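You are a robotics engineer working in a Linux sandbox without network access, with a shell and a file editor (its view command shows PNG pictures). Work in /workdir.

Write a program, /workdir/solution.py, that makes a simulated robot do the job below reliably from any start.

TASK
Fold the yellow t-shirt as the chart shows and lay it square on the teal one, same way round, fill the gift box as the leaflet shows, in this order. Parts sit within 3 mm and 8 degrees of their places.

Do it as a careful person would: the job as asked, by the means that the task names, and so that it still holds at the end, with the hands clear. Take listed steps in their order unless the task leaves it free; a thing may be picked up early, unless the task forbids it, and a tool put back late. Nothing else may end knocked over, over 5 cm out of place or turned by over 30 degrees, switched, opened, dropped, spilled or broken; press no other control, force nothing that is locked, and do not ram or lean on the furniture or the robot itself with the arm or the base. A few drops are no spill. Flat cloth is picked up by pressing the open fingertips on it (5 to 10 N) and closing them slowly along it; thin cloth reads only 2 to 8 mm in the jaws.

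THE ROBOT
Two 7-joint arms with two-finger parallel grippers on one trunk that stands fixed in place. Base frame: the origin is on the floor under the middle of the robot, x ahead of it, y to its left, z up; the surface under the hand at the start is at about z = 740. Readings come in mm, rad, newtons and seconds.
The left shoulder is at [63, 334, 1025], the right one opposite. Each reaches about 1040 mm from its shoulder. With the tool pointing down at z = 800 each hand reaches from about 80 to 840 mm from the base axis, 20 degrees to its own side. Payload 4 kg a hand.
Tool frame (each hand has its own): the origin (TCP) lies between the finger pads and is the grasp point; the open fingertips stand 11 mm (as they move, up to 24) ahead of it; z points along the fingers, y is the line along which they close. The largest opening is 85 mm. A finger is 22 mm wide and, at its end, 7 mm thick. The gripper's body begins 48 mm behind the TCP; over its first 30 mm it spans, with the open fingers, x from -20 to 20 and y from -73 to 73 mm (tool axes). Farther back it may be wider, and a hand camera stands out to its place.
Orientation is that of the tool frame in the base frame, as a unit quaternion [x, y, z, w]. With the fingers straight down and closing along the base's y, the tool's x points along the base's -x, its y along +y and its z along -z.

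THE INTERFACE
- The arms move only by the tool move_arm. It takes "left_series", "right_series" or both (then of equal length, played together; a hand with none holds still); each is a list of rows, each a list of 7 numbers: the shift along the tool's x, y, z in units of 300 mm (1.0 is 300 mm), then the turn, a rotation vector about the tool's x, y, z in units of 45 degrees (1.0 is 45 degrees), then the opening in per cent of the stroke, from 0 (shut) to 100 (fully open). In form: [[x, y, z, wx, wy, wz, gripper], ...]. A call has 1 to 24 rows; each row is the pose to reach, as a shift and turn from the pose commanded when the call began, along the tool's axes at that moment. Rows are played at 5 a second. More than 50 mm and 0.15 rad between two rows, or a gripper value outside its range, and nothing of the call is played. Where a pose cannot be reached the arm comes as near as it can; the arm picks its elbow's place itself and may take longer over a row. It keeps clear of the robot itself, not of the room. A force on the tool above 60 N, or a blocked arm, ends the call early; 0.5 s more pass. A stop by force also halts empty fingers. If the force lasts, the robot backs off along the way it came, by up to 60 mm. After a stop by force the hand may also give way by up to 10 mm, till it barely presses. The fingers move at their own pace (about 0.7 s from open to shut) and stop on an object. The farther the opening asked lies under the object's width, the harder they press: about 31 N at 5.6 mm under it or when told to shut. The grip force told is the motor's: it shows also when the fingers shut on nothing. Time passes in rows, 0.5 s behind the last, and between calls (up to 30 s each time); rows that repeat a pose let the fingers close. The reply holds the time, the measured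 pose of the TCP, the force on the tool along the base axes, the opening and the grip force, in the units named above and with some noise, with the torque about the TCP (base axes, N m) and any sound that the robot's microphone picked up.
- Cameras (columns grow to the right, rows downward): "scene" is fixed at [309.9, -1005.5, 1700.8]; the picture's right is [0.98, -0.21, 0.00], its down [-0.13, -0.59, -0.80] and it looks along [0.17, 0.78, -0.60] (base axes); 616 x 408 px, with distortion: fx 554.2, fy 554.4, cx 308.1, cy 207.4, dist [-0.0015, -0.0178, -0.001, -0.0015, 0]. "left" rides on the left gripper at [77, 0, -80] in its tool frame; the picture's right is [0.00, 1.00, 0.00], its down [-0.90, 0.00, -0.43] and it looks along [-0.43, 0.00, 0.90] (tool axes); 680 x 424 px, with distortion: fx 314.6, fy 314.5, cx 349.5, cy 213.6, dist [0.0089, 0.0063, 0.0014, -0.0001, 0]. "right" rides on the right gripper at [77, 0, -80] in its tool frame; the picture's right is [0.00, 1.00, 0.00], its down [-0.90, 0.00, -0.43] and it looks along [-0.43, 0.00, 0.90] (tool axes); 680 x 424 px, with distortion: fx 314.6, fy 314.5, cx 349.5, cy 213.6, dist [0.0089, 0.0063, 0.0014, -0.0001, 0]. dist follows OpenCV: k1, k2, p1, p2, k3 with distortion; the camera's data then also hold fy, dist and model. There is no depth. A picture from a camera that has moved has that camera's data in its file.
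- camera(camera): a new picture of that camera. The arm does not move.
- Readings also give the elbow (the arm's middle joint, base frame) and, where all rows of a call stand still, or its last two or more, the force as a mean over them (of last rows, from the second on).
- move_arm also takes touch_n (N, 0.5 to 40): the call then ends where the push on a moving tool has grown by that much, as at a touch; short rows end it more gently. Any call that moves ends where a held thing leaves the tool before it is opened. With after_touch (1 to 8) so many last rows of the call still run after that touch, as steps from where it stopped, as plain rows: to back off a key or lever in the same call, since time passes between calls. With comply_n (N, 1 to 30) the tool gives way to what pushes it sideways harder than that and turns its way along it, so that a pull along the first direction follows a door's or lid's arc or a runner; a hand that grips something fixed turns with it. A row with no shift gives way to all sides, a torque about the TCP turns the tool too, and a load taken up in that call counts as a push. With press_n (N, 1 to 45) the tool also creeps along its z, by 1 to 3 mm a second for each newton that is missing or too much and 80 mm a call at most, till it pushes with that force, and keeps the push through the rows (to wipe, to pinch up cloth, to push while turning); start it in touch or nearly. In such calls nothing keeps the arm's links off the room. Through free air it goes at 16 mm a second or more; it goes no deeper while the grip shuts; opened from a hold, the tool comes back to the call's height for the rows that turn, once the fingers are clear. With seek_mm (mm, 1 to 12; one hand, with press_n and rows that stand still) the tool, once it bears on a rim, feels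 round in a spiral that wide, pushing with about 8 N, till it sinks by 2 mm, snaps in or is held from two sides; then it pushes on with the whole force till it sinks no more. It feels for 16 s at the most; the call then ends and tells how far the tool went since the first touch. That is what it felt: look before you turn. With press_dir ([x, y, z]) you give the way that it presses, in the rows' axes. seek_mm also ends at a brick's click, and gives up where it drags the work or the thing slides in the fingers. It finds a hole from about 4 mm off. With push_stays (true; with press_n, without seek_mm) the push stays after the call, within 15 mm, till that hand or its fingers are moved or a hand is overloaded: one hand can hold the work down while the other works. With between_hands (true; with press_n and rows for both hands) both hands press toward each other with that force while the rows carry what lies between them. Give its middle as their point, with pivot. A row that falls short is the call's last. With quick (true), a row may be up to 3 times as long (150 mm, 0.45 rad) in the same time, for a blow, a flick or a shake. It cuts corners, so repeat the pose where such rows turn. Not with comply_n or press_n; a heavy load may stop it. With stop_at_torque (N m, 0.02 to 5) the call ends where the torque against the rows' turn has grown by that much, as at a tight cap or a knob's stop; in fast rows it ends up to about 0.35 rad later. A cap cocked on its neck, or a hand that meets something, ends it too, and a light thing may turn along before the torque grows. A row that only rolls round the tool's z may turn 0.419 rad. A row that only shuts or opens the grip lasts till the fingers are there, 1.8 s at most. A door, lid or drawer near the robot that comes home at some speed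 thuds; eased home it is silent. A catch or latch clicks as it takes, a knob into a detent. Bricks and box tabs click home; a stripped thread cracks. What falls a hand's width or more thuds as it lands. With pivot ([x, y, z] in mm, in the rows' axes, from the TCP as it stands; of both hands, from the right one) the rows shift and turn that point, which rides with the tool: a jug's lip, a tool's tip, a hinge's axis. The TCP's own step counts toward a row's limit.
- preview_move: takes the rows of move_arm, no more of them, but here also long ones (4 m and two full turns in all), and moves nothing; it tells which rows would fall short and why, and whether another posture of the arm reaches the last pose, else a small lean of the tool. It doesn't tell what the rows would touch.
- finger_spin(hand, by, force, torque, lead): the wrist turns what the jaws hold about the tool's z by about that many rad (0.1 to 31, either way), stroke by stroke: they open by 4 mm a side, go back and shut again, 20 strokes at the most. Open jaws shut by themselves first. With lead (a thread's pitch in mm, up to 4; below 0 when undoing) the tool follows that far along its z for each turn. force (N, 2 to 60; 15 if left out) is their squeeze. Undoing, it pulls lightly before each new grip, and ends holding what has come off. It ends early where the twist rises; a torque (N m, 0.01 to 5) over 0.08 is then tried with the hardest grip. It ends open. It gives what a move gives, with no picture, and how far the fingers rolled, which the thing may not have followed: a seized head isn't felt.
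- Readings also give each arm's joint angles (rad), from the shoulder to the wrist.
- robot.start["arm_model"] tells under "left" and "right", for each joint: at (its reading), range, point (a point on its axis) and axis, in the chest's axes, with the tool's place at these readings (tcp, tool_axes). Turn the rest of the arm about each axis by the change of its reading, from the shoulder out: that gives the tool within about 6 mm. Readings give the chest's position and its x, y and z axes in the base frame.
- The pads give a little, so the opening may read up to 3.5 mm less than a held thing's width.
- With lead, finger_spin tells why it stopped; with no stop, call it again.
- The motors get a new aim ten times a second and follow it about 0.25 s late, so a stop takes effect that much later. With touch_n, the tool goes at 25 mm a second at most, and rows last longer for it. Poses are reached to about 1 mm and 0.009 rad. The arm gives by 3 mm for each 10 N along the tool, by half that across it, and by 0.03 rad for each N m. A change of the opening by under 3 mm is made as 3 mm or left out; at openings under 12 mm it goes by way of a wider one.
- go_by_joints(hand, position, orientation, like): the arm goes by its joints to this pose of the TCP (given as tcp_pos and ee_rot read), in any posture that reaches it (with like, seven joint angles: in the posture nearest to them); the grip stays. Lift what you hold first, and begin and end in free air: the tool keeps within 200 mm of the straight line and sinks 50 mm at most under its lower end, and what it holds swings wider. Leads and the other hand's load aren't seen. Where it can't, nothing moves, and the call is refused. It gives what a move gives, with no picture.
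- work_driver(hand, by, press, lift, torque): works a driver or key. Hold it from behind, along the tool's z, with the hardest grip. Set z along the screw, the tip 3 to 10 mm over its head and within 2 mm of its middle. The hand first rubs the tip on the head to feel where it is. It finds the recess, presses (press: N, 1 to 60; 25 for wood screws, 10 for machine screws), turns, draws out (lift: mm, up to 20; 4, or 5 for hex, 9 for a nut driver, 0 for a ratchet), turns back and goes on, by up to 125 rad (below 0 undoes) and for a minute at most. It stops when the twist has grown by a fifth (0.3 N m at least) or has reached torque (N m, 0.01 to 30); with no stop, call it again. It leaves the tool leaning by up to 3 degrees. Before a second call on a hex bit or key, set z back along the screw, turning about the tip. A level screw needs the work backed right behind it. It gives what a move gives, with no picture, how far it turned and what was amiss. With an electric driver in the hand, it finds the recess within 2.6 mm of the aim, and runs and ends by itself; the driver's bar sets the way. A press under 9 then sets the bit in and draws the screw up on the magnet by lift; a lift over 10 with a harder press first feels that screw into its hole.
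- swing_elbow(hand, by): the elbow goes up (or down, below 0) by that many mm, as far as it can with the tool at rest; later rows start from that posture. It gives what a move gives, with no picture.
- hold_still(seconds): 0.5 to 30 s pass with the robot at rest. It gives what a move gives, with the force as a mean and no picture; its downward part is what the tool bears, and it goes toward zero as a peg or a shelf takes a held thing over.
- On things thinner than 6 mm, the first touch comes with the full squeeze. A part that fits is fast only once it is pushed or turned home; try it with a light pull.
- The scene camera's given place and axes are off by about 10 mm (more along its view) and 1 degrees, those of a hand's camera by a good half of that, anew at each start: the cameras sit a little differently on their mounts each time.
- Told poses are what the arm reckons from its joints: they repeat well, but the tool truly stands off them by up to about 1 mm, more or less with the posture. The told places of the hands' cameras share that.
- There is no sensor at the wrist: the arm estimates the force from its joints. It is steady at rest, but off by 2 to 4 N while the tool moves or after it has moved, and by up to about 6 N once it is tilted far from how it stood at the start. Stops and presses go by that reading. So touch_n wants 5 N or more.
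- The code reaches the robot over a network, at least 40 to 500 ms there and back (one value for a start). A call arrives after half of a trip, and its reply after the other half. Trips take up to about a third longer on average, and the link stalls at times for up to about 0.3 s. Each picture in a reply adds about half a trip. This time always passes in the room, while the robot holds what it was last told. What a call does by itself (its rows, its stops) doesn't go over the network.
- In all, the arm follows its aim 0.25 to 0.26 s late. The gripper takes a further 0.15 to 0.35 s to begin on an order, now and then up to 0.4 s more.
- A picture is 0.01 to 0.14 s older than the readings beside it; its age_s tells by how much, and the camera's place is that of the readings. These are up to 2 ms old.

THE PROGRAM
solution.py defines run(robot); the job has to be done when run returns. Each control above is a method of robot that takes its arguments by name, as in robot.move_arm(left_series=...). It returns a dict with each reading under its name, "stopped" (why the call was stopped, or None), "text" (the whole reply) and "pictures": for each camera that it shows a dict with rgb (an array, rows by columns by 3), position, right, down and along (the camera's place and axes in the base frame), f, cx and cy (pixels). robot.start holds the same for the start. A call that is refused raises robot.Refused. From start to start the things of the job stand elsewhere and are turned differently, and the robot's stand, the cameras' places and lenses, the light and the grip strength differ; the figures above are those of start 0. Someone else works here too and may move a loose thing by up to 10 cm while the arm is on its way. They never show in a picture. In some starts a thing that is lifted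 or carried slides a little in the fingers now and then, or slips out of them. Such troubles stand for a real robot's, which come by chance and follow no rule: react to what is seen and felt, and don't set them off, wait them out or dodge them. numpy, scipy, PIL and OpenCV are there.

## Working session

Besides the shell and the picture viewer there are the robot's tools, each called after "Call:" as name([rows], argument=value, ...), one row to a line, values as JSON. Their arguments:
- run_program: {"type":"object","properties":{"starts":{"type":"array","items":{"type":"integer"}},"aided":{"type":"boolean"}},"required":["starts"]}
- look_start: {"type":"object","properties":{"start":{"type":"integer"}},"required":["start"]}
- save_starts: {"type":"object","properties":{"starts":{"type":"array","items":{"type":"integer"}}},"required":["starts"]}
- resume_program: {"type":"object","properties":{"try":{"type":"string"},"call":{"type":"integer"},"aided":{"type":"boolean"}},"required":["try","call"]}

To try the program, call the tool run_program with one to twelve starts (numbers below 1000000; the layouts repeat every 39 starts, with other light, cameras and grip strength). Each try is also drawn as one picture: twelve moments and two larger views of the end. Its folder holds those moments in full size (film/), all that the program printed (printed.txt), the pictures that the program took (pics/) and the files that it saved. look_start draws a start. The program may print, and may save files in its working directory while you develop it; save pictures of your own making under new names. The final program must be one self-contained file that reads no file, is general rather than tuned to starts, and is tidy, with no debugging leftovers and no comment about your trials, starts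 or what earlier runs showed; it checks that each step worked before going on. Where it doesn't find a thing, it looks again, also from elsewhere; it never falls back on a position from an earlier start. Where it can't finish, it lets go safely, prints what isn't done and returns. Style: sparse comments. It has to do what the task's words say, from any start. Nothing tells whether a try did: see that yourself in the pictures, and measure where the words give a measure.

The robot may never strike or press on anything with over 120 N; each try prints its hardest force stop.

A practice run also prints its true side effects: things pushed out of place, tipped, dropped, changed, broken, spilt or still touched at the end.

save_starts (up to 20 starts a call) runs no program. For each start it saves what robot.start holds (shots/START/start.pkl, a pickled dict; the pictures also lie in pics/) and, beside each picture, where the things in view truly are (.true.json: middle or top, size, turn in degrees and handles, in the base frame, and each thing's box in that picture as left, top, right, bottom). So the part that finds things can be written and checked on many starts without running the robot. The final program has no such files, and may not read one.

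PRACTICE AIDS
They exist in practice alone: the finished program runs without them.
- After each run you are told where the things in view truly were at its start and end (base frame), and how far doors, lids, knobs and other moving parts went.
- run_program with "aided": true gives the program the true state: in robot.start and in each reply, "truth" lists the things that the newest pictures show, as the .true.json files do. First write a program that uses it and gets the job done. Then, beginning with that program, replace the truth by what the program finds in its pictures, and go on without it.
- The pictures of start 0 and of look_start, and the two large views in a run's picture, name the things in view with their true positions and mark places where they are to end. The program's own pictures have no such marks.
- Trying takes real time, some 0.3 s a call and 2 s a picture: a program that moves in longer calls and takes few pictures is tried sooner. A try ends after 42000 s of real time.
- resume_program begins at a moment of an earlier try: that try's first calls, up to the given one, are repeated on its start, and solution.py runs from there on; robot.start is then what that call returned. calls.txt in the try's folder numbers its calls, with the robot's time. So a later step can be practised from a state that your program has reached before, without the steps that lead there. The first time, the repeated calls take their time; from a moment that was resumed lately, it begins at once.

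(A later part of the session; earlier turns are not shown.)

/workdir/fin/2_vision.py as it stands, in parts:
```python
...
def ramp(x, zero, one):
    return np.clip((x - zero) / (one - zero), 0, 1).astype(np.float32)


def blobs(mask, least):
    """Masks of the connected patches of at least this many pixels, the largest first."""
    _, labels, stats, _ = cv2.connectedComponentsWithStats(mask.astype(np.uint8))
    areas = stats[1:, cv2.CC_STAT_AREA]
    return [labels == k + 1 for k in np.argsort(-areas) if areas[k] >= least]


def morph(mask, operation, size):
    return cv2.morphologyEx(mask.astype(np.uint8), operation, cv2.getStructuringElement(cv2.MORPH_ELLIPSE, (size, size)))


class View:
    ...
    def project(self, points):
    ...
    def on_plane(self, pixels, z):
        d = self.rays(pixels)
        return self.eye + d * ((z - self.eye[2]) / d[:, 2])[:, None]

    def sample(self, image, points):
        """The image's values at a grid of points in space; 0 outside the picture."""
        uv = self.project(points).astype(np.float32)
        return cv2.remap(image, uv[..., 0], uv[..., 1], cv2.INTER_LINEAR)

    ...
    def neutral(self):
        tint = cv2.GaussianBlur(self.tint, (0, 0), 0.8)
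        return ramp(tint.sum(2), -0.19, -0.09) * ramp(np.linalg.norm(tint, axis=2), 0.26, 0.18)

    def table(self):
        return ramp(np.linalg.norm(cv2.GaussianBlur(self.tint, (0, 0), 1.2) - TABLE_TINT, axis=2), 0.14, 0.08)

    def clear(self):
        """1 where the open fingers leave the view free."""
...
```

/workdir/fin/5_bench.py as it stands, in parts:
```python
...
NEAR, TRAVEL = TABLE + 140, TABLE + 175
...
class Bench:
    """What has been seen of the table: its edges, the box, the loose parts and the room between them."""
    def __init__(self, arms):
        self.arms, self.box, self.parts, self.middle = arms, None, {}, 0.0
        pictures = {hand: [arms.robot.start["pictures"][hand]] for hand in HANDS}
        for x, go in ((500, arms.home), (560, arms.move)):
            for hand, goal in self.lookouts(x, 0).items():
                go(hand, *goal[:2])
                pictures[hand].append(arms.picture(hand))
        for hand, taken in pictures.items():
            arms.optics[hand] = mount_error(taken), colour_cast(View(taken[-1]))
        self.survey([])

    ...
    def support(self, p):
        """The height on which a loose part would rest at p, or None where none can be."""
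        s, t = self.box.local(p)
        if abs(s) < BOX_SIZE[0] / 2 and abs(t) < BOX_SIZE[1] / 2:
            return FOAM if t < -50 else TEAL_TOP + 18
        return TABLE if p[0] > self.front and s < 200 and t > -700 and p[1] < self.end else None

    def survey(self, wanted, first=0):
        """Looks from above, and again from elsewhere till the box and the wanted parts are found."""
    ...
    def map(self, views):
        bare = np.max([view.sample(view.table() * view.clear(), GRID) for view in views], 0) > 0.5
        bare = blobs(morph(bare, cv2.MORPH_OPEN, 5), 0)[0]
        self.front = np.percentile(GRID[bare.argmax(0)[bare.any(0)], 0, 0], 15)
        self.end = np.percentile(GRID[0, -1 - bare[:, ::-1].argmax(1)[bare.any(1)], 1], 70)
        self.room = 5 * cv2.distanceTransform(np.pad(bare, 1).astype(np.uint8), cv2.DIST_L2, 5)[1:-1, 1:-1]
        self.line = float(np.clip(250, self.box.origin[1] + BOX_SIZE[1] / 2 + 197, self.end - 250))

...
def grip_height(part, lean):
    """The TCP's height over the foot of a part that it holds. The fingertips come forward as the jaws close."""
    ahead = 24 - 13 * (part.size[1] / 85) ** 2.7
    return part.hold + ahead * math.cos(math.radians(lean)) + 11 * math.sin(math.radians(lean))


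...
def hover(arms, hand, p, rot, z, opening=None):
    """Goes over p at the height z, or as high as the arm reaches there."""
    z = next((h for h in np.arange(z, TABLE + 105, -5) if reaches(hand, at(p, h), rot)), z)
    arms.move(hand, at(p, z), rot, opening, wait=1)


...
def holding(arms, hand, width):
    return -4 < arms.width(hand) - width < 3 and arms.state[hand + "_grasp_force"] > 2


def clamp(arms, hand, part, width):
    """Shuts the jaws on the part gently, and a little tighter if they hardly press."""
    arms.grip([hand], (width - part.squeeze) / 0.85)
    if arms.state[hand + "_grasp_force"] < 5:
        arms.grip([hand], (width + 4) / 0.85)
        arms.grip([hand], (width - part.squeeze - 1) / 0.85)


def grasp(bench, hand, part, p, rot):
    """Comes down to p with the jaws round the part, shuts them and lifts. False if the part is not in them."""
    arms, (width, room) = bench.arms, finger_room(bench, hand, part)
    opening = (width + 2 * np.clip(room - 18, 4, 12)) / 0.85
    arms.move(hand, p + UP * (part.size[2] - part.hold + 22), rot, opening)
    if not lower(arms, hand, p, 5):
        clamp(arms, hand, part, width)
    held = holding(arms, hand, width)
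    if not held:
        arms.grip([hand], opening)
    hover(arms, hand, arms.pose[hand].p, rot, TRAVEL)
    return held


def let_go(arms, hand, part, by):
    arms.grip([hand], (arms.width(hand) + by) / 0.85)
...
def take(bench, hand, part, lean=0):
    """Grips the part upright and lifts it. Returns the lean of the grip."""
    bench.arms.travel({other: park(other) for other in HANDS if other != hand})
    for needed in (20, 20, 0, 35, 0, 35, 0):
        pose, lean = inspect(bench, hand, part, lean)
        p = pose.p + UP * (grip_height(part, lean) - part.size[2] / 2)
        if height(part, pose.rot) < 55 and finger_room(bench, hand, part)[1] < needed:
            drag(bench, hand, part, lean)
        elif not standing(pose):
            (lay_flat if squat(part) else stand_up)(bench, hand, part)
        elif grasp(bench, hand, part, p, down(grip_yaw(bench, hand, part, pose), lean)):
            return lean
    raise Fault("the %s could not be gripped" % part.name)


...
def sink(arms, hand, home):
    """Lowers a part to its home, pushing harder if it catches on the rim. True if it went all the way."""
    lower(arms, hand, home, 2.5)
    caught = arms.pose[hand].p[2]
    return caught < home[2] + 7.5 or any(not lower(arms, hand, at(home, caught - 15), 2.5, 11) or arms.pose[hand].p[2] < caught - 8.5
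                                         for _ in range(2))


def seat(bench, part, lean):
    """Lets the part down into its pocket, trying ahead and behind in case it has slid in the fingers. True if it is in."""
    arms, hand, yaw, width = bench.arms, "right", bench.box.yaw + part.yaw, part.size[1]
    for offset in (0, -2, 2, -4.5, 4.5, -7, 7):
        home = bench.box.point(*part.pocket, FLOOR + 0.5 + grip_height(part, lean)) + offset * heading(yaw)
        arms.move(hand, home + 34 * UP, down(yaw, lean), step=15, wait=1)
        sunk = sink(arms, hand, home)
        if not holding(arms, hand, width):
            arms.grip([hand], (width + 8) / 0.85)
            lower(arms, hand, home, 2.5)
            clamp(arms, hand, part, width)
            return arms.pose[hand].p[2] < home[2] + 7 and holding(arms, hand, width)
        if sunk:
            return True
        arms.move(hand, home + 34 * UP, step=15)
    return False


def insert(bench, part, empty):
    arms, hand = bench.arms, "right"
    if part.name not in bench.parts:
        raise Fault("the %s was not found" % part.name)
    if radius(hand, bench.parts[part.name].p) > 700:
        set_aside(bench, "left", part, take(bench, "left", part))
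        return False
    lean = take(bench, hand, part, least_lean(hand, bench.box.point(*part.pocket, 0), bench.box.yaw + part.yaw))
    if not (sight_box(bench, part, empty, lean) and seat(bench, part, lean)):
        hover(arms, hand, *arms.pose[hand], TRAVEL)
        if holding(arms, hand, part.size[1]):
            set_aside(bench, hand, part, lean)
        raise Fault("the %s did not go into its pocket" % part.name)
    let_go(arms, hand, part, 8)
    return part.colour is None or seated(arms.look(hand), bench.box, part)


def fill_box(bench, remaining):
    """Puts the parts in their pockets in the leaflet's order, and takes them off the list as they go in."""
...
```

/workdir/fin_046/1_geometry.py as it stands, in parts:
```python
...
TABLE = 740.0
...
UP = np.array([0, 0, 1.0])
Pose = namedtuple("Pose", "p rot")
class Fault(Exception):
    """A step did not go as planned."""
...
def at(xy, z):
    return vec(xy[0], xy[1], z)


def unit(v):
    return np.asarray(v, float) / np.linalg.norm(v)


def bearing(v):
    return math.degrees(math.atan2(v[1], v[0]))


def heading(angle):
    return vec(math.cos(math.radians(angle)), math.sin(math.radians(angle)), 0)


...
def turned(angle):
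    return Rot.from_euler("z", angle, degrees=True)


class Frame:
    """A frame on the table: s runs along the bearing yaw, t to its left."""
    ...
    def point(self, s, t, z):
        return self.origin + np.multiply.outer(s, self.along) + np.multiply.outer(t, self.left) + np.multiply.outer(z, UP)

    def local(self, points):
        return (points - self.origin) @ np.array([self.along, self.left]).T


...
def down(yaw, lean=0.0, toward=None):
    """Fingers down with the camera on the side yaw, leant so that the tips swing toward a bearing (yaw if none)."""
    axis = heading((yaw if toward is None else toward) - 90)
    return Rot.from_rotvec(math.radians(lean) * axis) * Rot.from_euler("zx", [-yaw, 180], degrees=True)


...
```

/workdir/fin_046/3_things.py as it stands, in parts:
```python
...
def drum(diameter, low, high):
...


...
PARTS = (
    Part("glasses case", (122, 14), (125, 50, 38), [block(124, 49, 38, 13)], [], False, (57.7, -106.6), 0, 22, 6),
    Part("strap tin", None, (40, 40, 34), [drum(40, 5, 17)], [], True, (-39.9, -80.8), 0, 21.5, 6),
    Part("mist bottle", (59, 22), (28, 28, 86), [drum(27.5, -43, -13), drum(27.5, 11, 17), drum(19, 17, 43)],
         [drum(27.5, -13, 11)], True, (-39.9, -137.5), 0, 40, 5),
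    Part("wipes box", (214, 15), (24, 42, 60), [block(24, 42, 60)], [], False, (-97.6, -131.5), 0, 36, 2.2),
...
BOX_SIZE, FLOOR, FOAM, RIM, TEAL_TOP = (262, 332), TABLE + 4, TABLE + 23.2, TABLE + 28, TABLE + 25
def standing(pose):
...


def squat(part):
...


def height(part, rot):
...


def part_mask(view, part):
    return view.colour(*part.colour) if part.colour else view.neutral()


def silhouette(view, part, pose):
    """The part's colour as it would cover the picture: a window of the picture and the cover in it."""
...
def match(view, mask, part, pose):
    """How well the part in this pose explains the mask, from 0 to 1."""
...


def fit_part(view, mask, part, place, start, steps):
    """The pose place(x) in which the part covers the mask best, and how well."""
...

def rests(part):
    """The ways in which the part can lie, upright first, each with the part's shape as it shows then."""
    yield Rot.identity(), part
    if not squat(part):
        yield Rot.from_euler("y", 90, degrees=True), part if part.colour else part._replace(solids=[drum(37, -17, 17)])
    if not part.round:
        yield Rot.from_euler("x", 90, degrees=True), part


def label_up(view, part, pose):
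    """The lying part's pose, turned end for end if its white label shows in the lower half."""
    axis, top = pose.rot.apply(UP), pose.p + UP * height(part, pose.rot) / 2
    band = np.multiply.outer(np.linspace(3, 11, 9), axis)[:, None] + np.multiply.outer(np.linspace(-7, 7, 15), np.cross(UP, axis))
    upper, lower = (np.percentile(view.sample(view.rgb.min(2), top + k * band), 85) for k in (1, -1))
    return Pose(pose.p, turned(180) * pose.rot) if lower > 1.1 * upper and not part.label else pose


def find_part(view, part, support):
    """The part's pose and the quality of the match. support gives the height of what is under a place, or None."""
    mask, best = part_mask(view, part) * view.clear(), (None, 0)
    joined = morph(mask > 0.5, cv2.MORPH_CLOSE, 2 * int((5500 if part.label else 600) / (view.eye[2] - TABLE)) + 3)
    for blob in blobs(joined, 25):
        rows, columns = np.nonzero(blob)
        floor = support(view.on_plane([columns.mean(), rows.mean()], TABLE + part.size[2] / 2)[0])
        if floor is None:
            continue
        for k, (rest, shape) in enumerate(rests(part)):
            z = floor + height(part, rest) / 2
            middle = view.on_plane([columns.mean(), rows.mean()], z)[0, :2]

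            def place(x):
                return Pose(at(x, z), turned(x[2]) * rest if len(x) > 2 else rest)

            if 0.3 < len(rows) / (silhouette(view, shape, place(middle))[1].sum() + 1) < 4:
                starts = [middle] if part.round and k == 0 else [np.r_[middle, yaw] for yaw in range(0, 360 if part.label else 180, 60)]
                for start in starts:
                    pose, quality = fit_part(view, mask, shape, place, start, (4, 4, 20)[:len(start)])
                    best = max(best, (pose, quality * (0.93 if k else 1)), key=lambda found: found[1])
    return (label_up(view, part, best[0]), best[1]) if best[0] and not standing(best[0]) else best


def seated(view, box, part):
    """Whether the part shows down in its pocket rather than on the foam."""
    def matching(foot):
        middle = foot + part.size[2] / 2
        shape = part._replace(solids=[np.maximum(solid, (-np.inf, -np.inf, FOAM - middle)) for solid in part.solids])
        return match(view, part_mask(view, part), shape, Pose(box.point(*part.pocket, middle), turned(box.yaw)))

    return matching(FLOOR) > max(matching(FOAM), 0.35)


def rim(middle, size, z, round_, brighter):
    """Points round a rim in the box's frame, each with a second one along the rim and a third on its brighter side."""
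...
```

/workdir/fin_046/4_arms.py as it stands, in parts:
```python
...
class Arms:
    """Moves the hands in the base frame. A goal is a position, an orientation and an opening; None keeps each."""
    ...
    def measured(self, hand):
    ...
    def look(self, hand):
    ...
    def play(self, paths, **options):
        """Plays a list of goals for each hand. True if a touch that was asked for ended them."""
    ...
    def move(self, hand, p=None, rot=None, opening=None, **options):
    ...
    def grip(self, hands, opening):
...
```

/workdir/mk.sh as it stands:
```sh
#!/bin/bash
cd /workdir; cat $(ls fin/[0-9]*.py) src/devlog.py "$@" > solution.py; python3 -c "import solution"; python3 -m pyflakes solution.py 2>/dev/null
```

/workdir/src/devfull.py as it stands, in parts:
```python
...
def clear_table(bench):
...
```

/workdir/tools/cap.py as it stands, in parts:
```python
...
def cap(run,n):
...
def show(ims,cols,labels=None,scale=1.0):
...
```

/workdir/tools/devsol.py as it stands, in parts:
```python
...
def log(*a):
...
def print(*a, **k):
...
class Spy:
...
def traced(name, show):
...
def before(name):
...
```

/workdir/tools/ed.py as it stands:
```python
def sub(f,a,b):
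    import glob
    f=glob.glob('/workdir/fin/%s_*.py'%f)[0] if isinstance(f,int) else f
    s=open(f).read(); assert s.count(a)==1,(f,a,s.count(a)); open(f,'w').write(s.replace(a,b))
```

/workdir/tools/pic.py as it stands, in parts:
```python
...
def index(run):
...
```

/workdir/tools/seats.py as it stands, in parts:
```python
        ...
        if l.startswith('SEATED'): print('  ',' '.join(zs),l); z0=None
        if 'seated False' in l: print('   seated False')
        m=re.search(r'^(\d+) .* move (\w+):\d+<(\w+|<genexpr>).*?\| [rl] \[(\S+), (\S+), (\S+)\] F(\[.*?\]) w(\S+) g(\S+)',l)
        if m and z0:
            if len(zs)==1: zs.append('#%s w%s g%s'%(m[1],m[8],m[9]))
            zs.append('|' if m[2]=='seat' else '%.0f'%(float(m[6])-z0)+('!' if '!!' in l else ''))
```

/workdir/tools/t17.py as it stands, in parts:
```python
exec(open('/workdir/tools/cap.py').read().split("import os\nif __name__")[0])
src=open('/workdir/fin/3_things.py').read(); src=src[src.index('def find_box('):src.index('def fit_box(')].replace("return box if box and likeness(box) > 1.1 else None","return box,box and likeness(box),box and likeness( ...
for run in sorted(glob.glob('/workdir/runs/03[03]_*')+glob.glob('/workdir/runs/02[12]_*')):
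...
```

```bash
cd /workdir && rm -f view/a.png; cat > /tmp/h12.py <<'E'
exec(open('/workdir/tools/cap.py').read().split("import os\nif __name")[0])
D=pickle.load(open('/workdir/data/partviews.pkl','rb'))
def metal(v):
    t=cv2.GaussianBlur(v.tint,(0,0),1.0)
    return v.neutral()*ramp(t[...,1]-t[...,0],-0.045,-0.025)
ims=[]
near=lambda d:'strap tin' in d[5] and np.linalg.norm((d[4]-d[5]['strap tin']['centre'])[:2])<25
L=[d for d in D if d[2]=='inspect' and near(d)]
sel=[d for d in L if d[5]['strap tin']['tilt']>30][::2]+[d for d in L if d[5]['strap tin']['tilt']<30][::4][:12]+[d for d in D if d[2]=='sight_box' and near(d)][::5][:10]
for d in sel:
    v=cap(d[0],d[1]); u,w=v.project(np.array(d[5]['strap tin']['centre'])).astype(int); r=90 if d[2]=='sight_box' else 55
    W=np.s_[w-r:w+r,u-r:u+r]
    ims+=[cv2.resize(v.rgb[W],(170,170)),cv2.resize((np.dstack([v.neutral(),metal(v),metal(v)])*255).astype(np.uint8)[W],(170,170))]
show(ims,10,None,1)
E
python3 /tmp/h12.py
```

```text
(no output)
```

View /workdir/view/a.png

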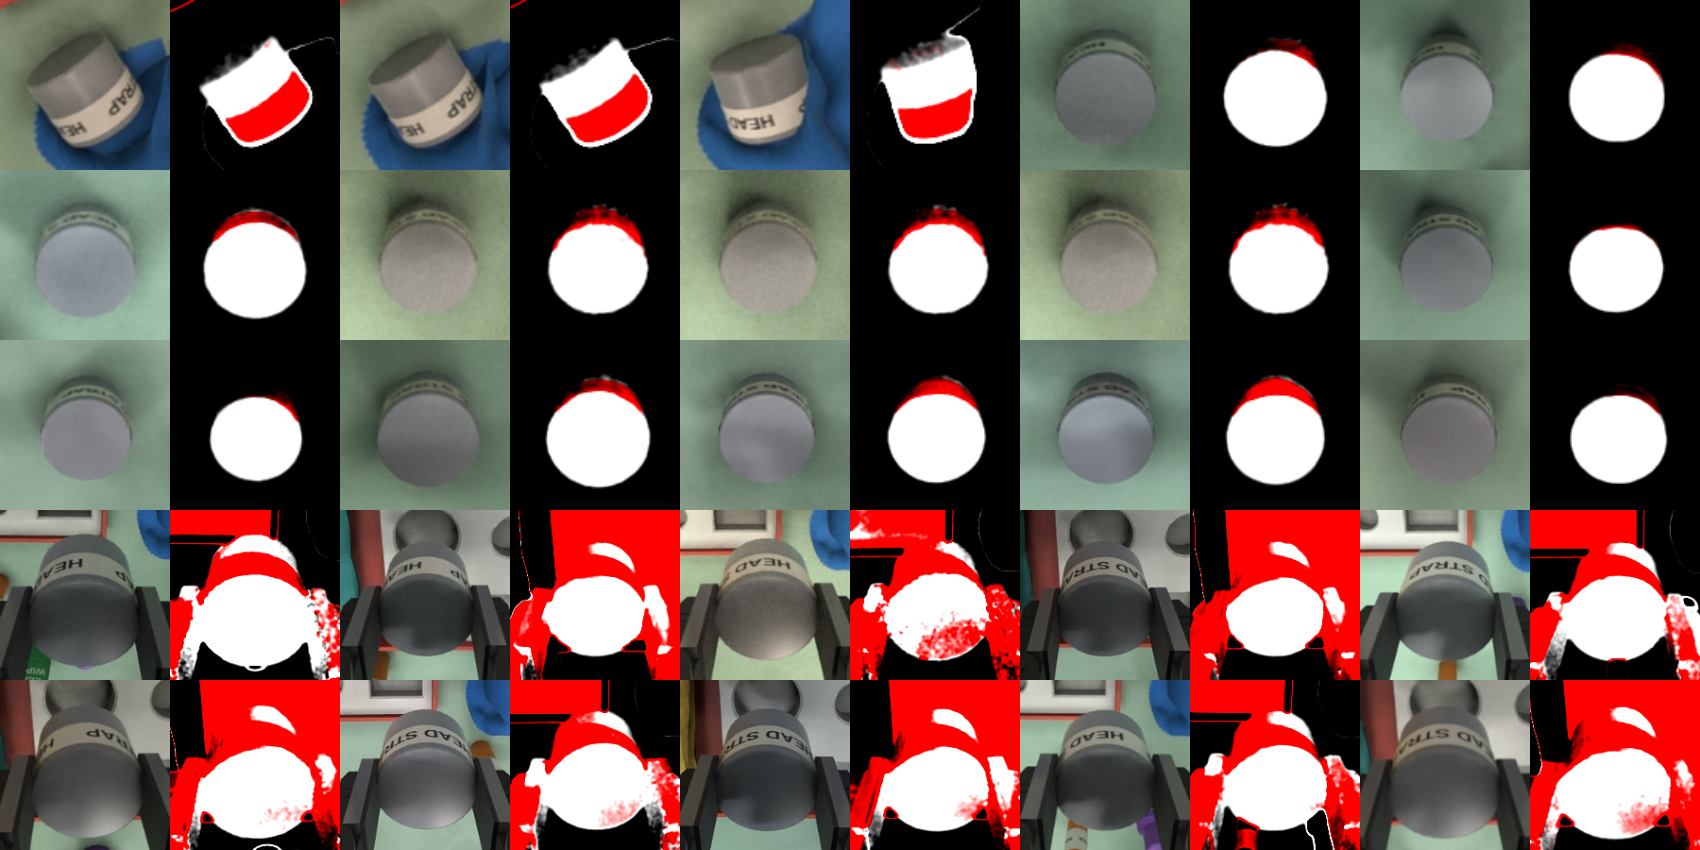

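```bash
cd /workdir && cat > tools/t24.py <<'E'
# tin finding on all stored views
exec(open('/workdir/tools/cap.py').read().split("import os\nif __name")[0])
import re
D=pickle.load(open('/workdir/data/partviews.pkl','rb')); part=PARTS[1]
def bench(run):
    b=Bench.__new__(Bench); m=re.findall(r'front (\S+) end (\S+) line (\S+) box \[(\S+), (\S+), 0.0\]',open(f'/workdir/runs/{run}/log.txt').read())
    if not m: return None
    b.front,b.end,b.line,x,y=map(float,m[0]); b.box=Frame((x,y),0); return b
E=[]
for d in D:
    t=d[5].get(part.name)
    if d[2]=='inspect' and t and np.linalg.norm((d[4]-t['centre'])[:2])<25:
        pose,q=find_part(cap(d[0],d[1]),part,lambda p:TABLE if np.linalg.norm(p-t['centre'])<170 else None)
        if t['tilt']>30 or not standing(pose): print(d[:2],t['tilt'],t['yaw'],standing(pose),round(q,2),pose.p-t['centre'],round(bearing(pose.rot.apply(UP))))
        else:
            v=cap(d[0],d[1]); E.append(np.r_[Frame(t['centre'],bearing(-v.axes[1])).local(pose.p),100*q])
E=np.array(E); print('inspect',len(E),E.mean(0),E.std(0).round(2).tolist(),E.min(0),E.max(0))
S=[d for d in D if d[2]=='survey']; Q=[]
for a,b in list(zip(S[::2],S[1::2])):
    t=a[5].get(part.name) or b[5].get(part.name); B=bench(a[0])
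    if not t or not B or a[0]!=b[0] or (hash(a[1])%3 and not a[0].startswith('048_start1031')): continue
    r=[find_part(cap(*d[:2]),part,B.support) for d in (a,b)]; pose,q=max(r,key=lambda f:f[1])
    if not pose or np.linalg.norm((pose.p-t['centre'])[:2])>14 or q<0.6 or standing(pose)!=(t['tilt']<30): print(a[:2],t['centre'],t['tilt'],[(f[0] and f[0].p,f[0] and standing(f[0]),round(f[1],2)) for f in r])
    Q.append(q)
print(len(Q),np.percentile(Q,[0,5,25,50,95])*100)
E
python3 tools/t24.py 2>&1 | cut -c1-220 | tail -12 > /tmp/old.txt; grep -v "763.0\]" /tmp/old.txt; python3 tools/t24.py 2>&1 | grep inspect
python3 - <<'E'
exec(open('/workdir/tools/ed.py').read())
sub(2,'''    def table(self):''','''    def warmth(self):
        return cv2.GaussianBlur(self.tint[..., 0] - self.tint[..., 1], (0, 0), 1)

    def metal(self):
        return cv2.morphologyEx(self.neutral() * ramp(self.warmth(), 0.045, 0.025), cv2.MORPH_OPEN, np.ones((3, 3)))

    def table(self):''')
sub(3,'[drum(40, 5, 17)]','[drum(40, 14, 17)]')
sub(3,'if part.colour else view.neutral()','if part.colour else view.metal()')
sub(3,'solids=[drum(37, -17, 17)]','solids=[drum(37, -8, 8)]')
s=open('fin/3_things.py').read()
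a,b=s.index('def label_up('),s.index('def find_part(')
s=s[:a]+'''def label_up(view, part, pose):
    """The lying part's pose with its upper end where the label shows. Of the tin only the bare half has been fitted."""
    label, off = (view.rgb.min(2), 0) if part.colour else (view.neutral() * view.warmth(), 9)
    axis, top = pose.rot.apply(UP), pose.p + UP * height(part, pose.rot) / 2
    band = np.multiply.outer(np.linspace(3, 11, 9) + off, axis)[:, None] + np.multiply.outer(np.linspace(-7, 7, 15), np.cross(UP, axis))
    upper, lower = (np.percentile(view.sample(label, top + k * band), 85) for k in (1, -1))
    rot = turned(180) * pose.rot if lower > 1.1 * upper and not part.label else pose.rot
    return Pose(pose.p + rot.apply(off * UP), rot)


'''+s[b:]
open('fin/3_things.py','w').write(s)
E
echo NEW; python3 tools/t24.py 2>&1 | cut -c1-220
```

```text
('048_start1031', 146) [555.0, -293.0, 760.0] 90 [(array([ 554.9, -294.7,  757. ]), np.True_, np.float32(0.76)), (array([ 553.3, -290.9,  757. ]), np.True_, np.float32(0.68))]
('048_start1031', 191) [550.0, -305.0, 760.0] 90 [(array([ 549.5, -308.2,  760. ]), np.False_, np.float32(0.82)), (array([ 547.2, -303.6,  757. ]), np.True_, np.float32(0.83))]
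('048_start1031', 215) [540.0, -299.0, 760.0] 90 [(array([ 538.2, -297. ,  757. ]), np.True_, np.float32(0.79)), (array([ 538. , -294.5,  757. ]), np.True_, np.float32(0.81))]
('048_start1031', 240) [582.0, -266.0, 757.0] 0 [(array([ 738.4, -131.4,  800. ]), np.True_, np.float32(0.48)), (array([ 469.1, -202.6,  760. ]), np.False_, np.float32(0.39))]
('048_start1031', 246) [582.0, -266.0, 757.0] 0 [(array([ 206.1, -553.4,  757. ]), np.True_, np.float32(0.53)), (array([198.1, 518.1, 760. ]), np.False_, np.float32(0.67))]
('048_start1031', 253) [582.0, -266.0, 757.0] 0 [(array([ 206. , -557.3,  757. ]), np.True_, np.float32(0.56)), (array([203.7, 503.8, 757. ]), np.True_, np.float32(0.58))]
('048_start1035', 222) [632.0, -211.0, 772.0] 52 [(None, None, 0), (array([198.1, 463.5, 760. ]), np.False_, np.float32(0.67))]
('048_start1035', 270) [632.0, -211.0, 772.0] 52 [(None, None, 0), (array([197.5, 460.3, 760. ]), np.False_, np.float32(0.67))]
165 [34.5 48.2 77.  86.3 90. ]
inspect 55 [-0.3 -0.1 92.6] [0.74, 0.82, 0.86] [-2.1 -1.8 90.4] [ 1.2  1.7 94.3]
NEW
('048_start1031', 150) 90 7.0 False 0.67 [ 0.3 -2.9  0. ] -79
('048_start1031', 157) 90 7.0 False 0.66 [-0.6 -3.   0. ] -79
('048_start1031', 164) 90 5.0 False 0.67 [-0.5 -3.3  0. ] -83
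('048_start1031', 171) 90 -2.0 False 0.69 [-1.9 -2.1  0. ] -93
('048_start1031', 195) 90 -25.0 False 0.71 [-0.9 -1.7  0. ] -114
('048_start1031', 219) 90 -43.0 False 0.7 [-0.7 -2.   0. ] -131
inspect 55 [-0.4 -0.1 95.9] [0.58, 0.82, 1.02] [-1.5 -1.9 91.1] [ 0.7  1.6 97. ]
('021_start12', 162) [630.0, -462.0, 763.0] 0 [(array([ 847. , -445.5,  760. ]), np.False_, np.float32(0.58)), (array([  834.5, -1029.1,   760. ]), np.False_, np.float32(0.31))]
('021_start6', 201) [680.0, -310.0, 763.0] 0 [(array([ 900.1, -290.9,  760. ]), np.False_, np.float32(0.59)), (array([ 912.1, -895.1,  757. ]), np.True_, np.float32(0.54))]
('022_start7', 30) [320.0, -80.0, 757.0] 0 [(array([ 198.7, -651.9,  760. ]), np.False_, np.float32(0.75)), (array([195.3, 397.1, 760. ]), np.False_, np.float32(0.71))]
('022_start7', 90) [320.0, -80.0, 757.0] 0 [(array([ 196.9, -661.5,  760. ]), np.False_, np.float32(0.75)), (array([191.5, 395.6, 760. ]), np.False_, np.float32(0.69))]
('030_start12', 237) [630.0, -461.0, 763.0] 0 [(array([ 661.6, -292.8,  803. ]), np.False_, np.float32(0.61)), (array([ 660.9, -363.1,  803. ]), np.False_, np.float32(0.83))]
('033_start29', 663) [682.0, -111.0, 763.0] 0 [(array([713.3,   8.2, 803. ]), np.False_, np.float32(0.85)), (array([711.5,   4.9, 803. ]), np.False_, np.float32(0.84))]
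('033_start41', 219) [420.0, -601.0, 757.0] 0 [(array([739.8, -95. , 803. ]), np.False_, np.float32(0.81)), (array([ 419.9, -587.5,  760. ]), np.False_, np.float32(0.75))]
('033_start41', 294) [732.0, -261.0, 763.0] 0 [(array([741. , -94.8, 803. ]), np.False_, np.float32(0.84)), (array([ 726.3, -260.5,  780.2]), np.True_, np.float32(0.82))]
('033_start48', 294) [443.0, -146.0, 757.0] 0 [(array([720.6,  -7.2, 803. ]), np.False_, np.float32(0.85)), (array([ 442.7, -146.5,  757. ]), np.True_, np.float32(0.83))]
('033_start62', 264) [733.0, -160.0, 763.0] 0 [(array([752.6, -64.2, 803. ]), np.False_, np.float32(0.84)), (array([751.4, -61.1, 803. ]), np.False_, np.float32(0.84))]
('033_start62', 270) [733.0, -160.0, 763.0] 0 [(array([770.4, -64.4, 803. ]), np.False_, np.float32(0.84)), (array([ 726.8, -166.8,  780.2]), np.True_, np.float32(0.81))]
('033_start62', 273) [733.0, -160.0, 763.0] 0 [(array([752.7, -64.4, 803. ]), np.False_, np.float32(0.85)), (array([752. , -61.4, 803. ]), np.False_, np.float32(0.85))]
('033_start62', 276) [733.0, -160.0, 763.0] 0 [(array([771.9, -65.2, 803. ]), np.False_, np.float32(0.79)), (array([ 724.9, -162.2,  780.2]), np.True_, np.float32(0.78))]
('033_start62', 279) [733.0, -160.0, 763.0] 0 [(array([770.9, -65.4, 803. ]), np.False_, np.float32(0.84)), (array([751.9, -61.3, 803. ]), np.False_, np.float32(0.83))]
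('033_start62', 315) [733.0, -160.0, 763.0] 0 [(array([770.8, -63.9, 803. ]), np.False_, np.float32(0.85)), (array([ 726.5, -167.1,  780.2]), np.True_, np.float32(0.8))]
('033_start62', 318) [733.0, -160.0, 763.0] 0 [(array([753.5, -64.5, 803. ]), np.False_, np.float32(0.85)), (array([751.8, -61.1, 803. ]), np.False_, np.float32(0.83))]
('033_start62', 324) [733.0, -160.0, 763.0] 0 [(array([771.1, -65.8, 803. ]), np.False_, np.float32(0.83)), (array([751.8, -61.1, 803. ]), np.False_, np.float32(0.83))]
('033_start62', 327) [733.0, -160.0, 763.0] 0 [(array([753.1, -64.4, 803. ]), np.False_, np.float32(0.85)), (array([752. , -61.1, 803. ]), np.False_, np.float32(0.83))]
('033_start62', 330) [733.0, -160.0, 763.0] 0 [(array([771.7, -64.7, 803. ]), np.False_, np.float32(0.79)), (array([ 725.1, -162.2,  780.2]), np.True_, np.float32(0.79))]
('033_start62', 333) [733.0, -160.0, 763.0] 0 [(array([771. , -65.3, 803. ]), np.False_, np.float32(0.84)), (array([752. , -61.3, 803. ]), np.False_, np.float32(0.83))]
('034_start54', 231) [635.0, -116.0, 763.0] 0 [(array([653.8, -14.9, 803. ]), np.False_, np.float32(0.86)), (array([657.6,  45.1, 803. ]), np.False_, np.float32(0.82))]
('034_start63', 279) [731.0, -262.0, 763.0] 0 [(array([ 763.4, -162.8,  803. ]), np.False_, np.float32(0.8)), (array([ 761.9, -167.3,  803. ]), np.False_, np.float32(0.85))]
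('042_start112', 288) [730.0, -261.0, 763.0] 0 [(array([ 766.9, -103.4,  803. ]), np.False_, np.float32(0.81)), (array([ 764.7, -171.4,  803. ]), np.False_, np.float32(0.83))]
('042_start81', 354) [679.0, -311.0, 763.0] 0 [(array([ 706.9, -153.4,  803. ]), np.False_, np.float32(0.64)), (array([ 704.5, -161.6,  803. ]), np.False_, np.float32(0.85))]
('042_start88', 264) [680.0, -160.0, 763.0] 0 [(array([696.5,   9.7, 803. ]), np.False_, np.float32(0.84)), (array([698.4, -55.3, 803. ]), np.False_, np.float32(0.85))]
('042_start88', 333) [680.0, -160.0, 763.0] 0 [(array([696.7,  14.4, 803. ]), np.False_, np.float32(0.84)), (array([698.6, -50.8, 803. ]), np.False_, np.float32(0.84))]
('042_start91', 270) [731.0, -261.0, 763.0] 0 [(array([ 728.8, -254. ,  780.2]), np.True_, np.float32(0.8)), (array([ 760.1, -169.2,  803. ]), np.False_, np.float32(0.82))]
('048_start1031', 146) [555.0, -293.0, 760.0] 90 [(array([ 554.8, -294.8,  757. ]), np.True_, np.float32(0.72)), (array([ 551.9, -291.1,  757. ]), np.True_, np.float32(0.63))]
('048_start1031', 191) [550.0, -305.0, 760.0] 90 [(array([ 188.3, -402. ,  760. ]), np.False_, np.float32(0.64)), (array([ 547.3, -302.8,  757. ]), np.True_, np.float32(0.73))]
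('048_start1031', 215) [540.0, -299.0, 760.0] 90 [(array([ 540.3, -304.6,  760. ]), np.False_, np.float32(0.59)), (array([ 538.5, -298.3,  760. ]), np.False_, np.float32(0.58))]
('048_start1035', 222) [632.0, -211.0, 772.0] 52 [(None, None, 0), (array([200., 459., 760.]), np.False_, np.float32(0.73))]
('048_start1035', 270) [632.0, -211.0, 772.0] 52 [(array([ 643.6, -219.4,  783.2]), np.False_, np.float32(0.42)), (array([201.9, 453.8, 760. ]), np.False_, np.float32(0.72))]
165 [57.6 75.  83.4 85.4 89.7]
```

```bash
cd /workdir && cat > /tmp/h13.py <<'E'
exec(open('/workdir/tools/t24.py').read().split("E=[]")[0])
from collections import defaultdict
R=defaultdict(list)
for d in D:
    t=d[5].get(part.name); B=bench(d[0])
    if d[2] in('survey','inspect') and t and B and t['tilt']<10 and (t['centre'][2]<760) :
        v=cap(*d[:2]); g=np.array(t['centre'])+np.stack(np.mgrid[-9:10:3,-9:10:3,17:18],-1)[:,:,0]
        if v.sample(v.clear(),g).min()<1: continue
        f=B.box.point(*rim((0, -106.6), (225, 82), FOAM, False, 1)[:, 0].T)[None]
        R[d[0],d[3][0]].append((np.median(v.sample(v.warmth(),g)),np.median(v.sample(v.warmth(),f)) if d[2]=='survey' else np.nan,np.median(v.sample(v.neutral(),g))))
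for k,r in R.items():
    r=np.array(r)*100; print(k[0][4:]+k[1],'lid %.1f..%.1f foam %.1f..%.1f n%d'%(r[:,0].min(),r[:,0].max(),np.nanmin(r[:,1]),np.nanmax(r[:,1]),r[:,2].min()),end=' | ' if k[1]=='l' else '\n')
E
python3 /tmp/h13.py 2>/dev/null
```

```text
start1l lid -0.7..0.0 foam 7.9..8.5 n100 | start1r lid 1.0..1.3 foam 7.9..8.8 n100
start12l lid -2.2..-0.9 foam -13.3..0.0 n100 | start12r lid -1.8..-0.5 foam -3.3..0.1 n100
start2l lid -1.2..5.4 foam 5.6..7.0 n100 | start2r lid -1.0..-0.0 foam 7.1..7.7 n100
start23l lid -1.4..-0.4 foam 4.7..5.1 n100 | start23r lid -1.3..-0.0 foam 4.7..6.6 n100
start3l lid -1.8..-1.6 foam 5.6..6.0 n100 | start3r lid 0.0..1.0 foam 7.1..7.8 n100
start4l lid -1.9..-1.7 foam 5.7..6.4 n100 | start4r lid -0.4..-0.1 foam 6.8..7.7 n100
start5l lid -1.8..-0.2 foam 6.4..6.7 n100 | start5r lid -0.9..0.2 foam 7.0..7.6 n100
start6l lid -5.1..-2.6 foam -7.2..-6.2 n100 | start6r lid -2.6..-0.8 foam -5.2..1.1 n100
start15r lid -1.5..-0.9 foam 7.6..8.1 n100
start15l lid -2.1..-2.1 foam 6.3..6.3 n100 | start7l lid -1.7..-0.1 foam 6.4..6.7 n100 | start7r lid -1.9..0.1 foam 7.5..8.2 n100
start8l lid -1.5..0.6 foam 4.1..6.9 n100 | start8r lid -1.2..1.0 foam 7.4..8.0 n100
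start9r lid -1.2..0.5 foam 6.8..7.1 n100
start9l lid -0.8..-0.8 foam 5.5..5.5 n100 | start15r lid -1.3..-0.9 foam 7.8..8.1 n100
start16r lid 0.1..0.3 foam 7.3..7.4 n100
start16l lid -1.1..-1.0 foam 6.2..6.2 n100 | start3l lid -1.8..-1.5 foam 5.8..6.1 n100 | start3r lid 0.0..1.0 foam 7.3..7.6 n100
start5l lid -1.7..-0.3 foam 6.5..6.9 n100 | start5r lid -1.3..-0.0 foam 7.4..7.7 n100
start12l lid -2.2..-0.9 foam -12.0..0.0 n100 | start12r lid -1.7..-0.5 foam -3.5..-2.8 n100
start15r lid -1.6..-1.0 foam 8.0..8.1 n100
start3l lid -1.8..-1.7 foam 5.6..6.0 n100 | start3r lid 0.1..1.0 foam 7.2..7.5 n100
start5l lid -1.9..-0.3 foam 6.5..6.7 n100 | start5r lid -1.4..0.0 foam 7.4..7.5 n100
start12l lid -2.1..-0.8 foam -12.2..0.0 n100 | start12r lid -1.9..-0.5 foam -3.4..-2.6 n100
start15r lid -1.4..-1.1 foam 7.9..8.0 n100
start3l lid -1.9..-1.6 foam 5.7..6.0 n100 | start3r lid 0.1..0.8 foam 7.3..7.6 n100
start5l lid -2.2..-0.2 foam 6.6..6.7 n100 | start5r lid -1.3..-0.0 foam 7.3..7.6 n100
start12l lid -2.2..-0.9 foam -13.8..0.0 n100 | start12r lid -1.8..-0.5 foam -4.1..-2.8 n100
start15r lid -1.7..-0.9 foam 7.8..8.1 n100
start3l lid -1.9..-1.6 foam 5.9..6.1 n100 | start3r lid -0.0..1.0 foam 7.3..7.6 n100
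start5l lid -1.7..-0.3 foam 6.5..6.6 n100 | start5r lid -1.3..0.0 foam 7.4..7.5 n100
start0r lid -0.5..0.2 foam 5.7..6.4 n100
start12l lid -2.2..-0.8 foam -14.1..0.0 n100 | start12r lid -1.9..-0.6 foam -3.7..-2.5 n100
start23l lid -1.9..-0.4 foam 4.8..5.0 n100 | start23r lid -1.2..0.2 foam 4.3..6.7 n100
start29l lid -0.9..-0.8 foam 6.9..7.2 n100 | start29r lid 0.2..0.4 foam 7.4..7.9 n100
start0r lid -0.7..0.2 foam 5.8..6.5 n100
start12l lid -2.3..-0.9 foam -11.8..0.0 n100 | start12r lid -1.9..-0.5 foam -3.6..-0.1 n100
start23l lid -1.7..-0.4 foam 4.9..5.1 n100 | start23r lid -1.2..0.2 foam 5.3..6.9 n100
start29l lid -1.0..-0.7 foam 6.9..7.1 n100 | start29r lid 0.2..0.5 foam 7.7..7.9 n100
start29l lid -0.9..-0.5 foam 6.9..7.3 n100 | start29r lid -0.8..1.4 foam 7.5..8.0 n100
start41l lid -2.2..0.5 foam 5.0..6.2 n100 | start41r lid -1.5..-0.8 foam 7.5..7.5 n100
start46l lid -2.1..0.3 foam 0.6..6.2 n100 | start46r lid -1.7..-0.4 foam 7.3..8.0 n100
start48r lid -1.2..0.7 foam 4.1..6.9 n100
start62l lid -2.3..2.1 foam 2.3..4.9 n100 | start62r lid -1.8..0.5 foam 7.4..7.7 n100
start74l lid -1.4..-1.2 foam 3.9..4.9 n100 | start74r lid -1.2..0.2 foam 6.3..6.6 n100
start44l lid -1.7..0.5 foam 5.8..7.0 n100 | start44r lid -1.7..0.1 foam 7.2..7.7 n100
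start54r lid -1.1..-0.5 foam 0.6..5.7 n100
start61r lid -1.2..0.2 foam 7.4..8.0 n100
start63l lid -0.9..-0.6 foam 5.1..6.2 n100 | start63r lid -1.0..1.0 foam 6.6..7.4 n100
start67l lid -1.6..-1.1 foam 5.9..6.4 n100 | start67r lid -1.4..1.6 foam 6.3..6.8 n100
start68l lid -1.0..-0.5 foam 4.9..8.3 n100 | start68r lid 0.0..1.0 foam 5.9..7.7 n100
start44l lid -1.5..0.6 foam 5.8..6.0 n100 | start44r lid -1.8..0.2 foam 7.2..7.5 n100
start54r lid -1.0..-0.7 foam 2.6..5.2 n100
start54r lid -0.7..-0.7 foam 3.8..3.8 n100
start112l lid -1.1..-0.8 foam 7.1..8.1 n100 | start112r lid -0.0..0.5 foam 7.5..7.9 n100
start79l lid -1.2..-1.0 foam 2.8..5.4 n100 | start79r lid -1.4..0.4 foam 5.9..7.2 n100
start81l lid -1.6..-1.4 foam -1.5..2.8 n100 | start81r lid -0.4..0.1 foam 4.5..6.5 n100
start88l lid -1.3..-1.1 foam 5.9..6.3 n100 | start88r lid 0.2..1.5 foam 7.0..7.4 n100
start91l lid -3.0..1.2 foam 0.3..6.6 n100 | start91r lid -1.8..0.7 foam 7.1..8.0 n100
start94r lid -1.0..0.0 foam 7.1..7.4 n100
start94l lid -1.1..-1.1 foam 5.6..5.9 n100 | start1020l lid -2.2..-1.9 foam 4.1..5.1 n100 | start1020r lid -0.2..0.6 foam 3.2..6.1 n100
start1022l lid -1.8..0.3 foam 5.6..6.5 n100 | start1022r lid -0.9..0.7 foam 6.8..7.8 n100
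start1031l lid -2.0..-1.3 foam 5.2..5.9 n100 | start1031r lid -0.6..0.9 foam 6.8..7.6 n100
start1035l lid -2.0..-2.0 foam -2.3..-2.3 n100 | start1035r lid -0.9..0.6 foam 0.0..5.0 n100
start29l lid -0.9..-0.3 foam 6.4..7.1 n100 | start29r lid -0.9..0.8 foam 7.4..7.9 n100
start62l lid -3.1..1.0 foam 2.3..6.0 n100 | start62r lid -1.8..0.4 foam 7.2..7.6 n100
```

```bash
cd /workdir && python3 - <<'E'
exec(open('/workdir/tools/ed.py').read())
s=open('fin/3_things.py').read()
a,b=s.index('def rests('),s.index('def label_up(')
s=s[:a]+'''def guises(view, part):
    """The ways in which the part can rest, upright first, each with the shape that shows of it and the mask that shows it."""
    mask, lying = part_mask(view, part), Rot.from_euler("y", 90, degrees=True)
    yield Rot.identity(), part, mask
    if not part.round:
        yield Rot.from_euler("x", 90, degrees=True), part, mask
    if not part.colour and view.eye[2] > TABLE + 400:
        yield lying, part._replace(solids=[drum(37, -17, 17)]), view.neutral()
    elif not part.colour:
        yield lying, part._replace(solids=[drum(37, -8, 8)]), mask
    elif not squat(part):
        yield lying, part, mask


'''+s[b:]
a,b=s.index('def find_part('),s.index('def seated(')
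s=s[:a]+'''def candidates(view, mask, shape, rest, support):
    """For each patch of the mask that is about the right size, the poses in which the shape fits it and how well."""
    joined = morph(mask > 0.5, cv2.MORPH_CLOSE, 2 * int((5500 if shape.label else 600) / (view.eye[2] - TABLE)) + 3)
    for blob in blobs(joined, 25):
        pixel = np.argwhere(blob).mean(0)[::-1]
        floor = support(view.on_plane(pixel, TABLE + shape.size[2] / 2)[0])
        if floor is None:
            continue
        z = floor + height(shape, rest) / 2
        middle = view.on_plane(pixel, z)[0, :2]

        def place(x):
            return Pose(at(x, z), turned(x[2]) * rest if len(x) > 2 else rest)

        if 0.3 < blob.sum() / (silhouette(view, shape, place(middle))[1].sum() + 1) < 4:
            yaws = range(0, 360 if shape.label else 180, 60)
            for start in [middle] if shape.round and standing(place(middle)) else [np.r_[middle, yaw] for yaw in yaws]:
                yield fit_part(view, mask, shape, place, start, (4, 4, 20)[:len(start)])


def find_part(view, part, support):
    """The part's pose and the quality of the match. support gives the height of what is under a place, or None."""
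    found = [(pose, quality * (1 if standing(pose) else 0.93)) for rest, shape, mask in guises(view, part)
             for pose, quality in candidates(view, mask * view.clear(), shape, rest, support)]
    pose, quality = max(found, key=lambda entry: entry[1], default=(None, 0))
    return label_up(view, part, pose) if pose and not standing(pose) else pose, quality


def slide(gripped, view, part, pose):
    """How far ahead and up the part has slid in the fingers, from the view in which it was gripped in this pose to a later one."""
    ways = np.array([np.cross(UP, gripped.axes[0]), UP])

    def place(x):
        return Pose(pose.p + x @ ways, pose.rot)

    then, now = (fit_part(gripped, part_mask(seen, part), part, place, np.zeros(2), (3, 3))[0].p for seen in (gripped, view))
    return ways @ (now - then)


def steady(before, after, part):
    """How alike the held part shows in two views, from 0 to 1. Its foot, which a pocket may hide, is left out."""
    u, v = np.rint(before.K[:2, 2]).astype(int)
    masks = [part_mask(view, part)[v + 50:, u - 45:u + 45] for view in (before, after)]
    return np.minimum(*masks).sum() / (np.maximum(*masks).sum() + 1)


'''+s[b:]
open('fin/3_things.py','w').write(s)
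sub(5,'return FOAM if t < -50 else TEAL_TOP + 18','return FOAM if t < -35 else TEAL_TOP + 12')
sub(5,'self.arms, self.box, self.parts, self.middle = arms, None, {}, 0.0','self.arms, self.box, self.parts, self.middle, self.gripped = arms, None, {}, 0.0, None')
sub(5,'''    if not lower(arms, hand, p, 5):
        clamp(arms, hand, part, width)
    held = holding(arms, hand, width)
    if not held:
        arms.grip([hand], opening)
    hover(arms, hand, arms.pose[hand].p, rot, TRAVEL)
    return held
''','''    lower(arms, hand, p, 5)
    if arms.pose[hand].p[2] < p[2] + 6:
        clamp(arms, hand, part, width)
    if holding(arms, hand, width):
        bench.gripped = arms.look(hand)
    else:
        arms.grip([hand], opening)
    hover(arms, hand, arms.pose[hand].p, rot, TRAVEL)
    return holding(arms, hand, width)
''')
sub(5,'if height(part, pose.rot) < 55 and finger_room','if pose.p[2] < TABLE + 27 and finger_room')
s=open('fin/5_bench.py').read()
a,b=s.index('def seat('),s.index('def insert(')
s=s[:a]+'''def seat(bench, part, lean):
    """Lets the part down into its pocket, allowing for how it has slid in the fingers. True if it is in."""
    arms, hand, yaw, width = bench.arms, "right", bench.box.yaw + part.yaw, part.size[1]
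    view = arms.look(hand)
    slid = slide(bench.gripped, view, part, bench.parts[part.name])
    ahead, up = slid if part.colour and 2 < np.linalg.norm(slid) < 20 else (0, 0)
    for offset in (0, -1.8, 1.8):
        home = bench.box.point(*part.pocket, FLOOR + 0.5 + grip_height(part, lean) - up) + (offset - ahead) * heading(yaw)
        arms.move(hand, home + 34 * UP, down(yaw, lean), step=15, wait=1)
        sunk = sink(arms, hand, home)
        if not holding(arms, hand, width):
            arms.grip([hand], (width + 8) / 0.85)
            lower(arms, hand, home, 2.5)
            clamp(arms, hand, part, width)
            sunk = arms.pose[hand].p[2] < home[2] + 7
        if not holding(arms, hand, width) or steady(view, arms.look(hand), part) < 0.7:
            return False
        if sunk:
            return True
        arms.move(hand, home + 34 * UP, step=15)
    return False


'''+s[b:]
open('fin/5_bench.py','w').write(s)
sub(5,'return part.colour is None or seated(','return seated(')
E
python3 tools/t24.py 2>&1 | cut -c1-220 | grep -v "763.0\] 0"
```

```text
('048_start1031', 150) 90 7.0 False 0.67 [ 0.3 -2.9  0. ] -79
('048_start1031', 157) 90 7.0 False 0.66 [-0.6 -3.   0. ] -79
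('048_start1031', 164) 90 5.0 False 0.67 [-0.5 -3.3  0. ] -83
('048_start1031', 171) 90 -2.0 False 0.69 [-1.9 -2.1  0. ] -93
('048_start1031', 195) 90 -25.0 False 0.71 [-0.9 -1.7  0. ] -114
('048_start1031', 219) 90 -43.0 False 0.7 [-0.7 -2.   0. ] -131
inspect 55 [-0.4 -0.1 95.9] [0.58, 0.82, 1.02] [-1.5 -1.9 91.1] [ 0.7  1.6 97. ]
('022_start7', 30) [320.0, -80.0, 757.0] 0 [(array([306.3, -84.3, 760. ]), np.False_, np.float32(0.78)), (array([194.7, 411.3, 760. ]), np.False_, np.float32(0.69))]
('022_start7', 90) [320.0, -80.0, 757.0] 0 [(array([306.9, -83.2, 760. ]), np.False_, np.float32(0.79)), (array([200.6, 374.5, 757. ]), np.True_, np.float32(0.62))]
('022_start7', 102) [318.0, -82.0, 757.0] 0 [(array([304.8, -86.7, 760. ]), np.False_, np.float32(0.79)), (array([205.3, 223.7, 757. ]), np.True_, np.float32(0.52))]
('048_start1031', 146) [555.0, -293.0, 760.0] 90 [(array([ 554.8, -294.8,  757. ]), np.True_, np.float32(0.72)), (array([ 553.9, -282.3,  760. ]), np.False_, np.float32(0.67))]
('048_start1035', 222) [632.0, -211.0, 772.0] 52 [(array([654.1, -51.9, 797. ]), np.False_, np.float32(0.0)), (array([202.1, 471.5, 760. ]), np.False_, np.float32(0.67))]
('048_start1035', 270) [632.0, -211.0, 772.0] 52 [(array([652.6, -56.4, 797. ]), np.False_, np.float32(0.0)), (array([201.5, 468.4, 760. ]), np.False_, np.float32(0.67))]
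165 [35.8 77.5 82.2 85.3 89.7]
```

```bash
cd /workdir && cat > src/d48.py <<'E'


def run(robot):
    arms = Arms(Spy(robot))
    bench = Bench(arms)
    clear_table(bench)
    rng = np.random.default_rng(int(robot.start['pictures']['left']['rgb'].sum()))
    order = [PARTS[k].name for k in rng.permutation(5)]
    drops, slides = {order[0]: 0, order[1]: rng.uniform(0.3, 0.9)}, set(order[1:])
    real, real_grasp, real_seat = sight_box, grasp, seat
    def dropping(bench, part, empty, lean):
        if part.name in drops:
            f = drops.pop(part.name)
            p, rot = arms.pose['right']
            q = bench.box.point(*np.add(part.pocket, (-50, -70)), p[2])
            arms.move('right', p + (q - p) * f - 25 * UP * (f == 0))
            p = arms.pose['right'].p
            arms.play({'right': [(p + unit(q - p) * 15 * k * (f > 0), rot, 100) for k in (0, 1, 2, 3)]})
            raise Fault('forced drop of the %s %.1f' % (part.name, f))
        return real(bench, part, empty, lean)
    def sliding(bench, hand, part, p, rot):
        ok = real_grasp(bench, hand, part, p, rot)
        if ok and part.name in slides and part.name not in drops and __import__('sys')._getframe(1).f_code.co_name == 'take':
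            slides.remove(part.name)
            dx, dz, _ = rng.uniform(3, 7) * heading(rng.uniform(-60, 60) + rng.choice((0, 180)))
            log('SLIDE', part.name, dx, dz)
            arms.move(hand, p + 20 * UP); arms.move(hand, p + 0.3 * UP, step=5, wait=1)
            arms.grip([hand], (part.size[1] + 6) / 0.85)
            arms.move(hand, p - dx * unit(at(rot.apply([1, 0, 0]), 0)) - dz * UP, wait=1)
            clamp(arms, hand, part, part.size[1])
            hover(arms, hand, arms.pose[hand].p, rot, TRAVEL)
        return ok
    def seating(bench, part, lean):
        t = [t for n, t in TRUTH.items() if part.name in n][0]; p = arms.measured('right').p
        log('HELD', Frame(p, bench.box.yaw + part.yaw).local(np.array(t['centre'])), t['centre'][2] - part.size[2] / 2 - p[2] + grip_height(part, lean), t['tilt'])
        log('SEAT', part.name, FLOOR + 0.5 + grip_height(part, lean)); r = real_seat(bench, part, lean); log('SEATED', r); return r
    traced('slide', lambda r, *a: (r,)); traced('steady', lambda r, *a: (r,))
    globals().update(sight_box=dropping, grasp=sliding, seat=seating)
    remaining = list(PARTS)
    fill_box(bench, remaining)
    print('remaining', [p.name for p in remaining])
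    bench.survey([])
    print([(t['foot_top_z'][0], t.get('tilt')) for part in PARTS for n, t in TRUTH.items() if part.name in n])
E
sed -i "s/        if 'seated False' in l/        if z0 and l.strip().startswith(('slide','steady')): zs.append(l.strip().replace('steady ','s'))\n        if 'seated False' in l/; s/if len(zs)==1: zs/if len(zs)<=2: zs/" tools/seats.py
./mk.sh src/devfull.py src/d48.py; python3 tools/lint.py | grep -v local | head
```

```text
unused __getattr__
unused SAVED
dups ['clear_table', 'carry', 'tidy', 'run', 'carry', 'tidy', 'clear_table', 'run', 'run']
```

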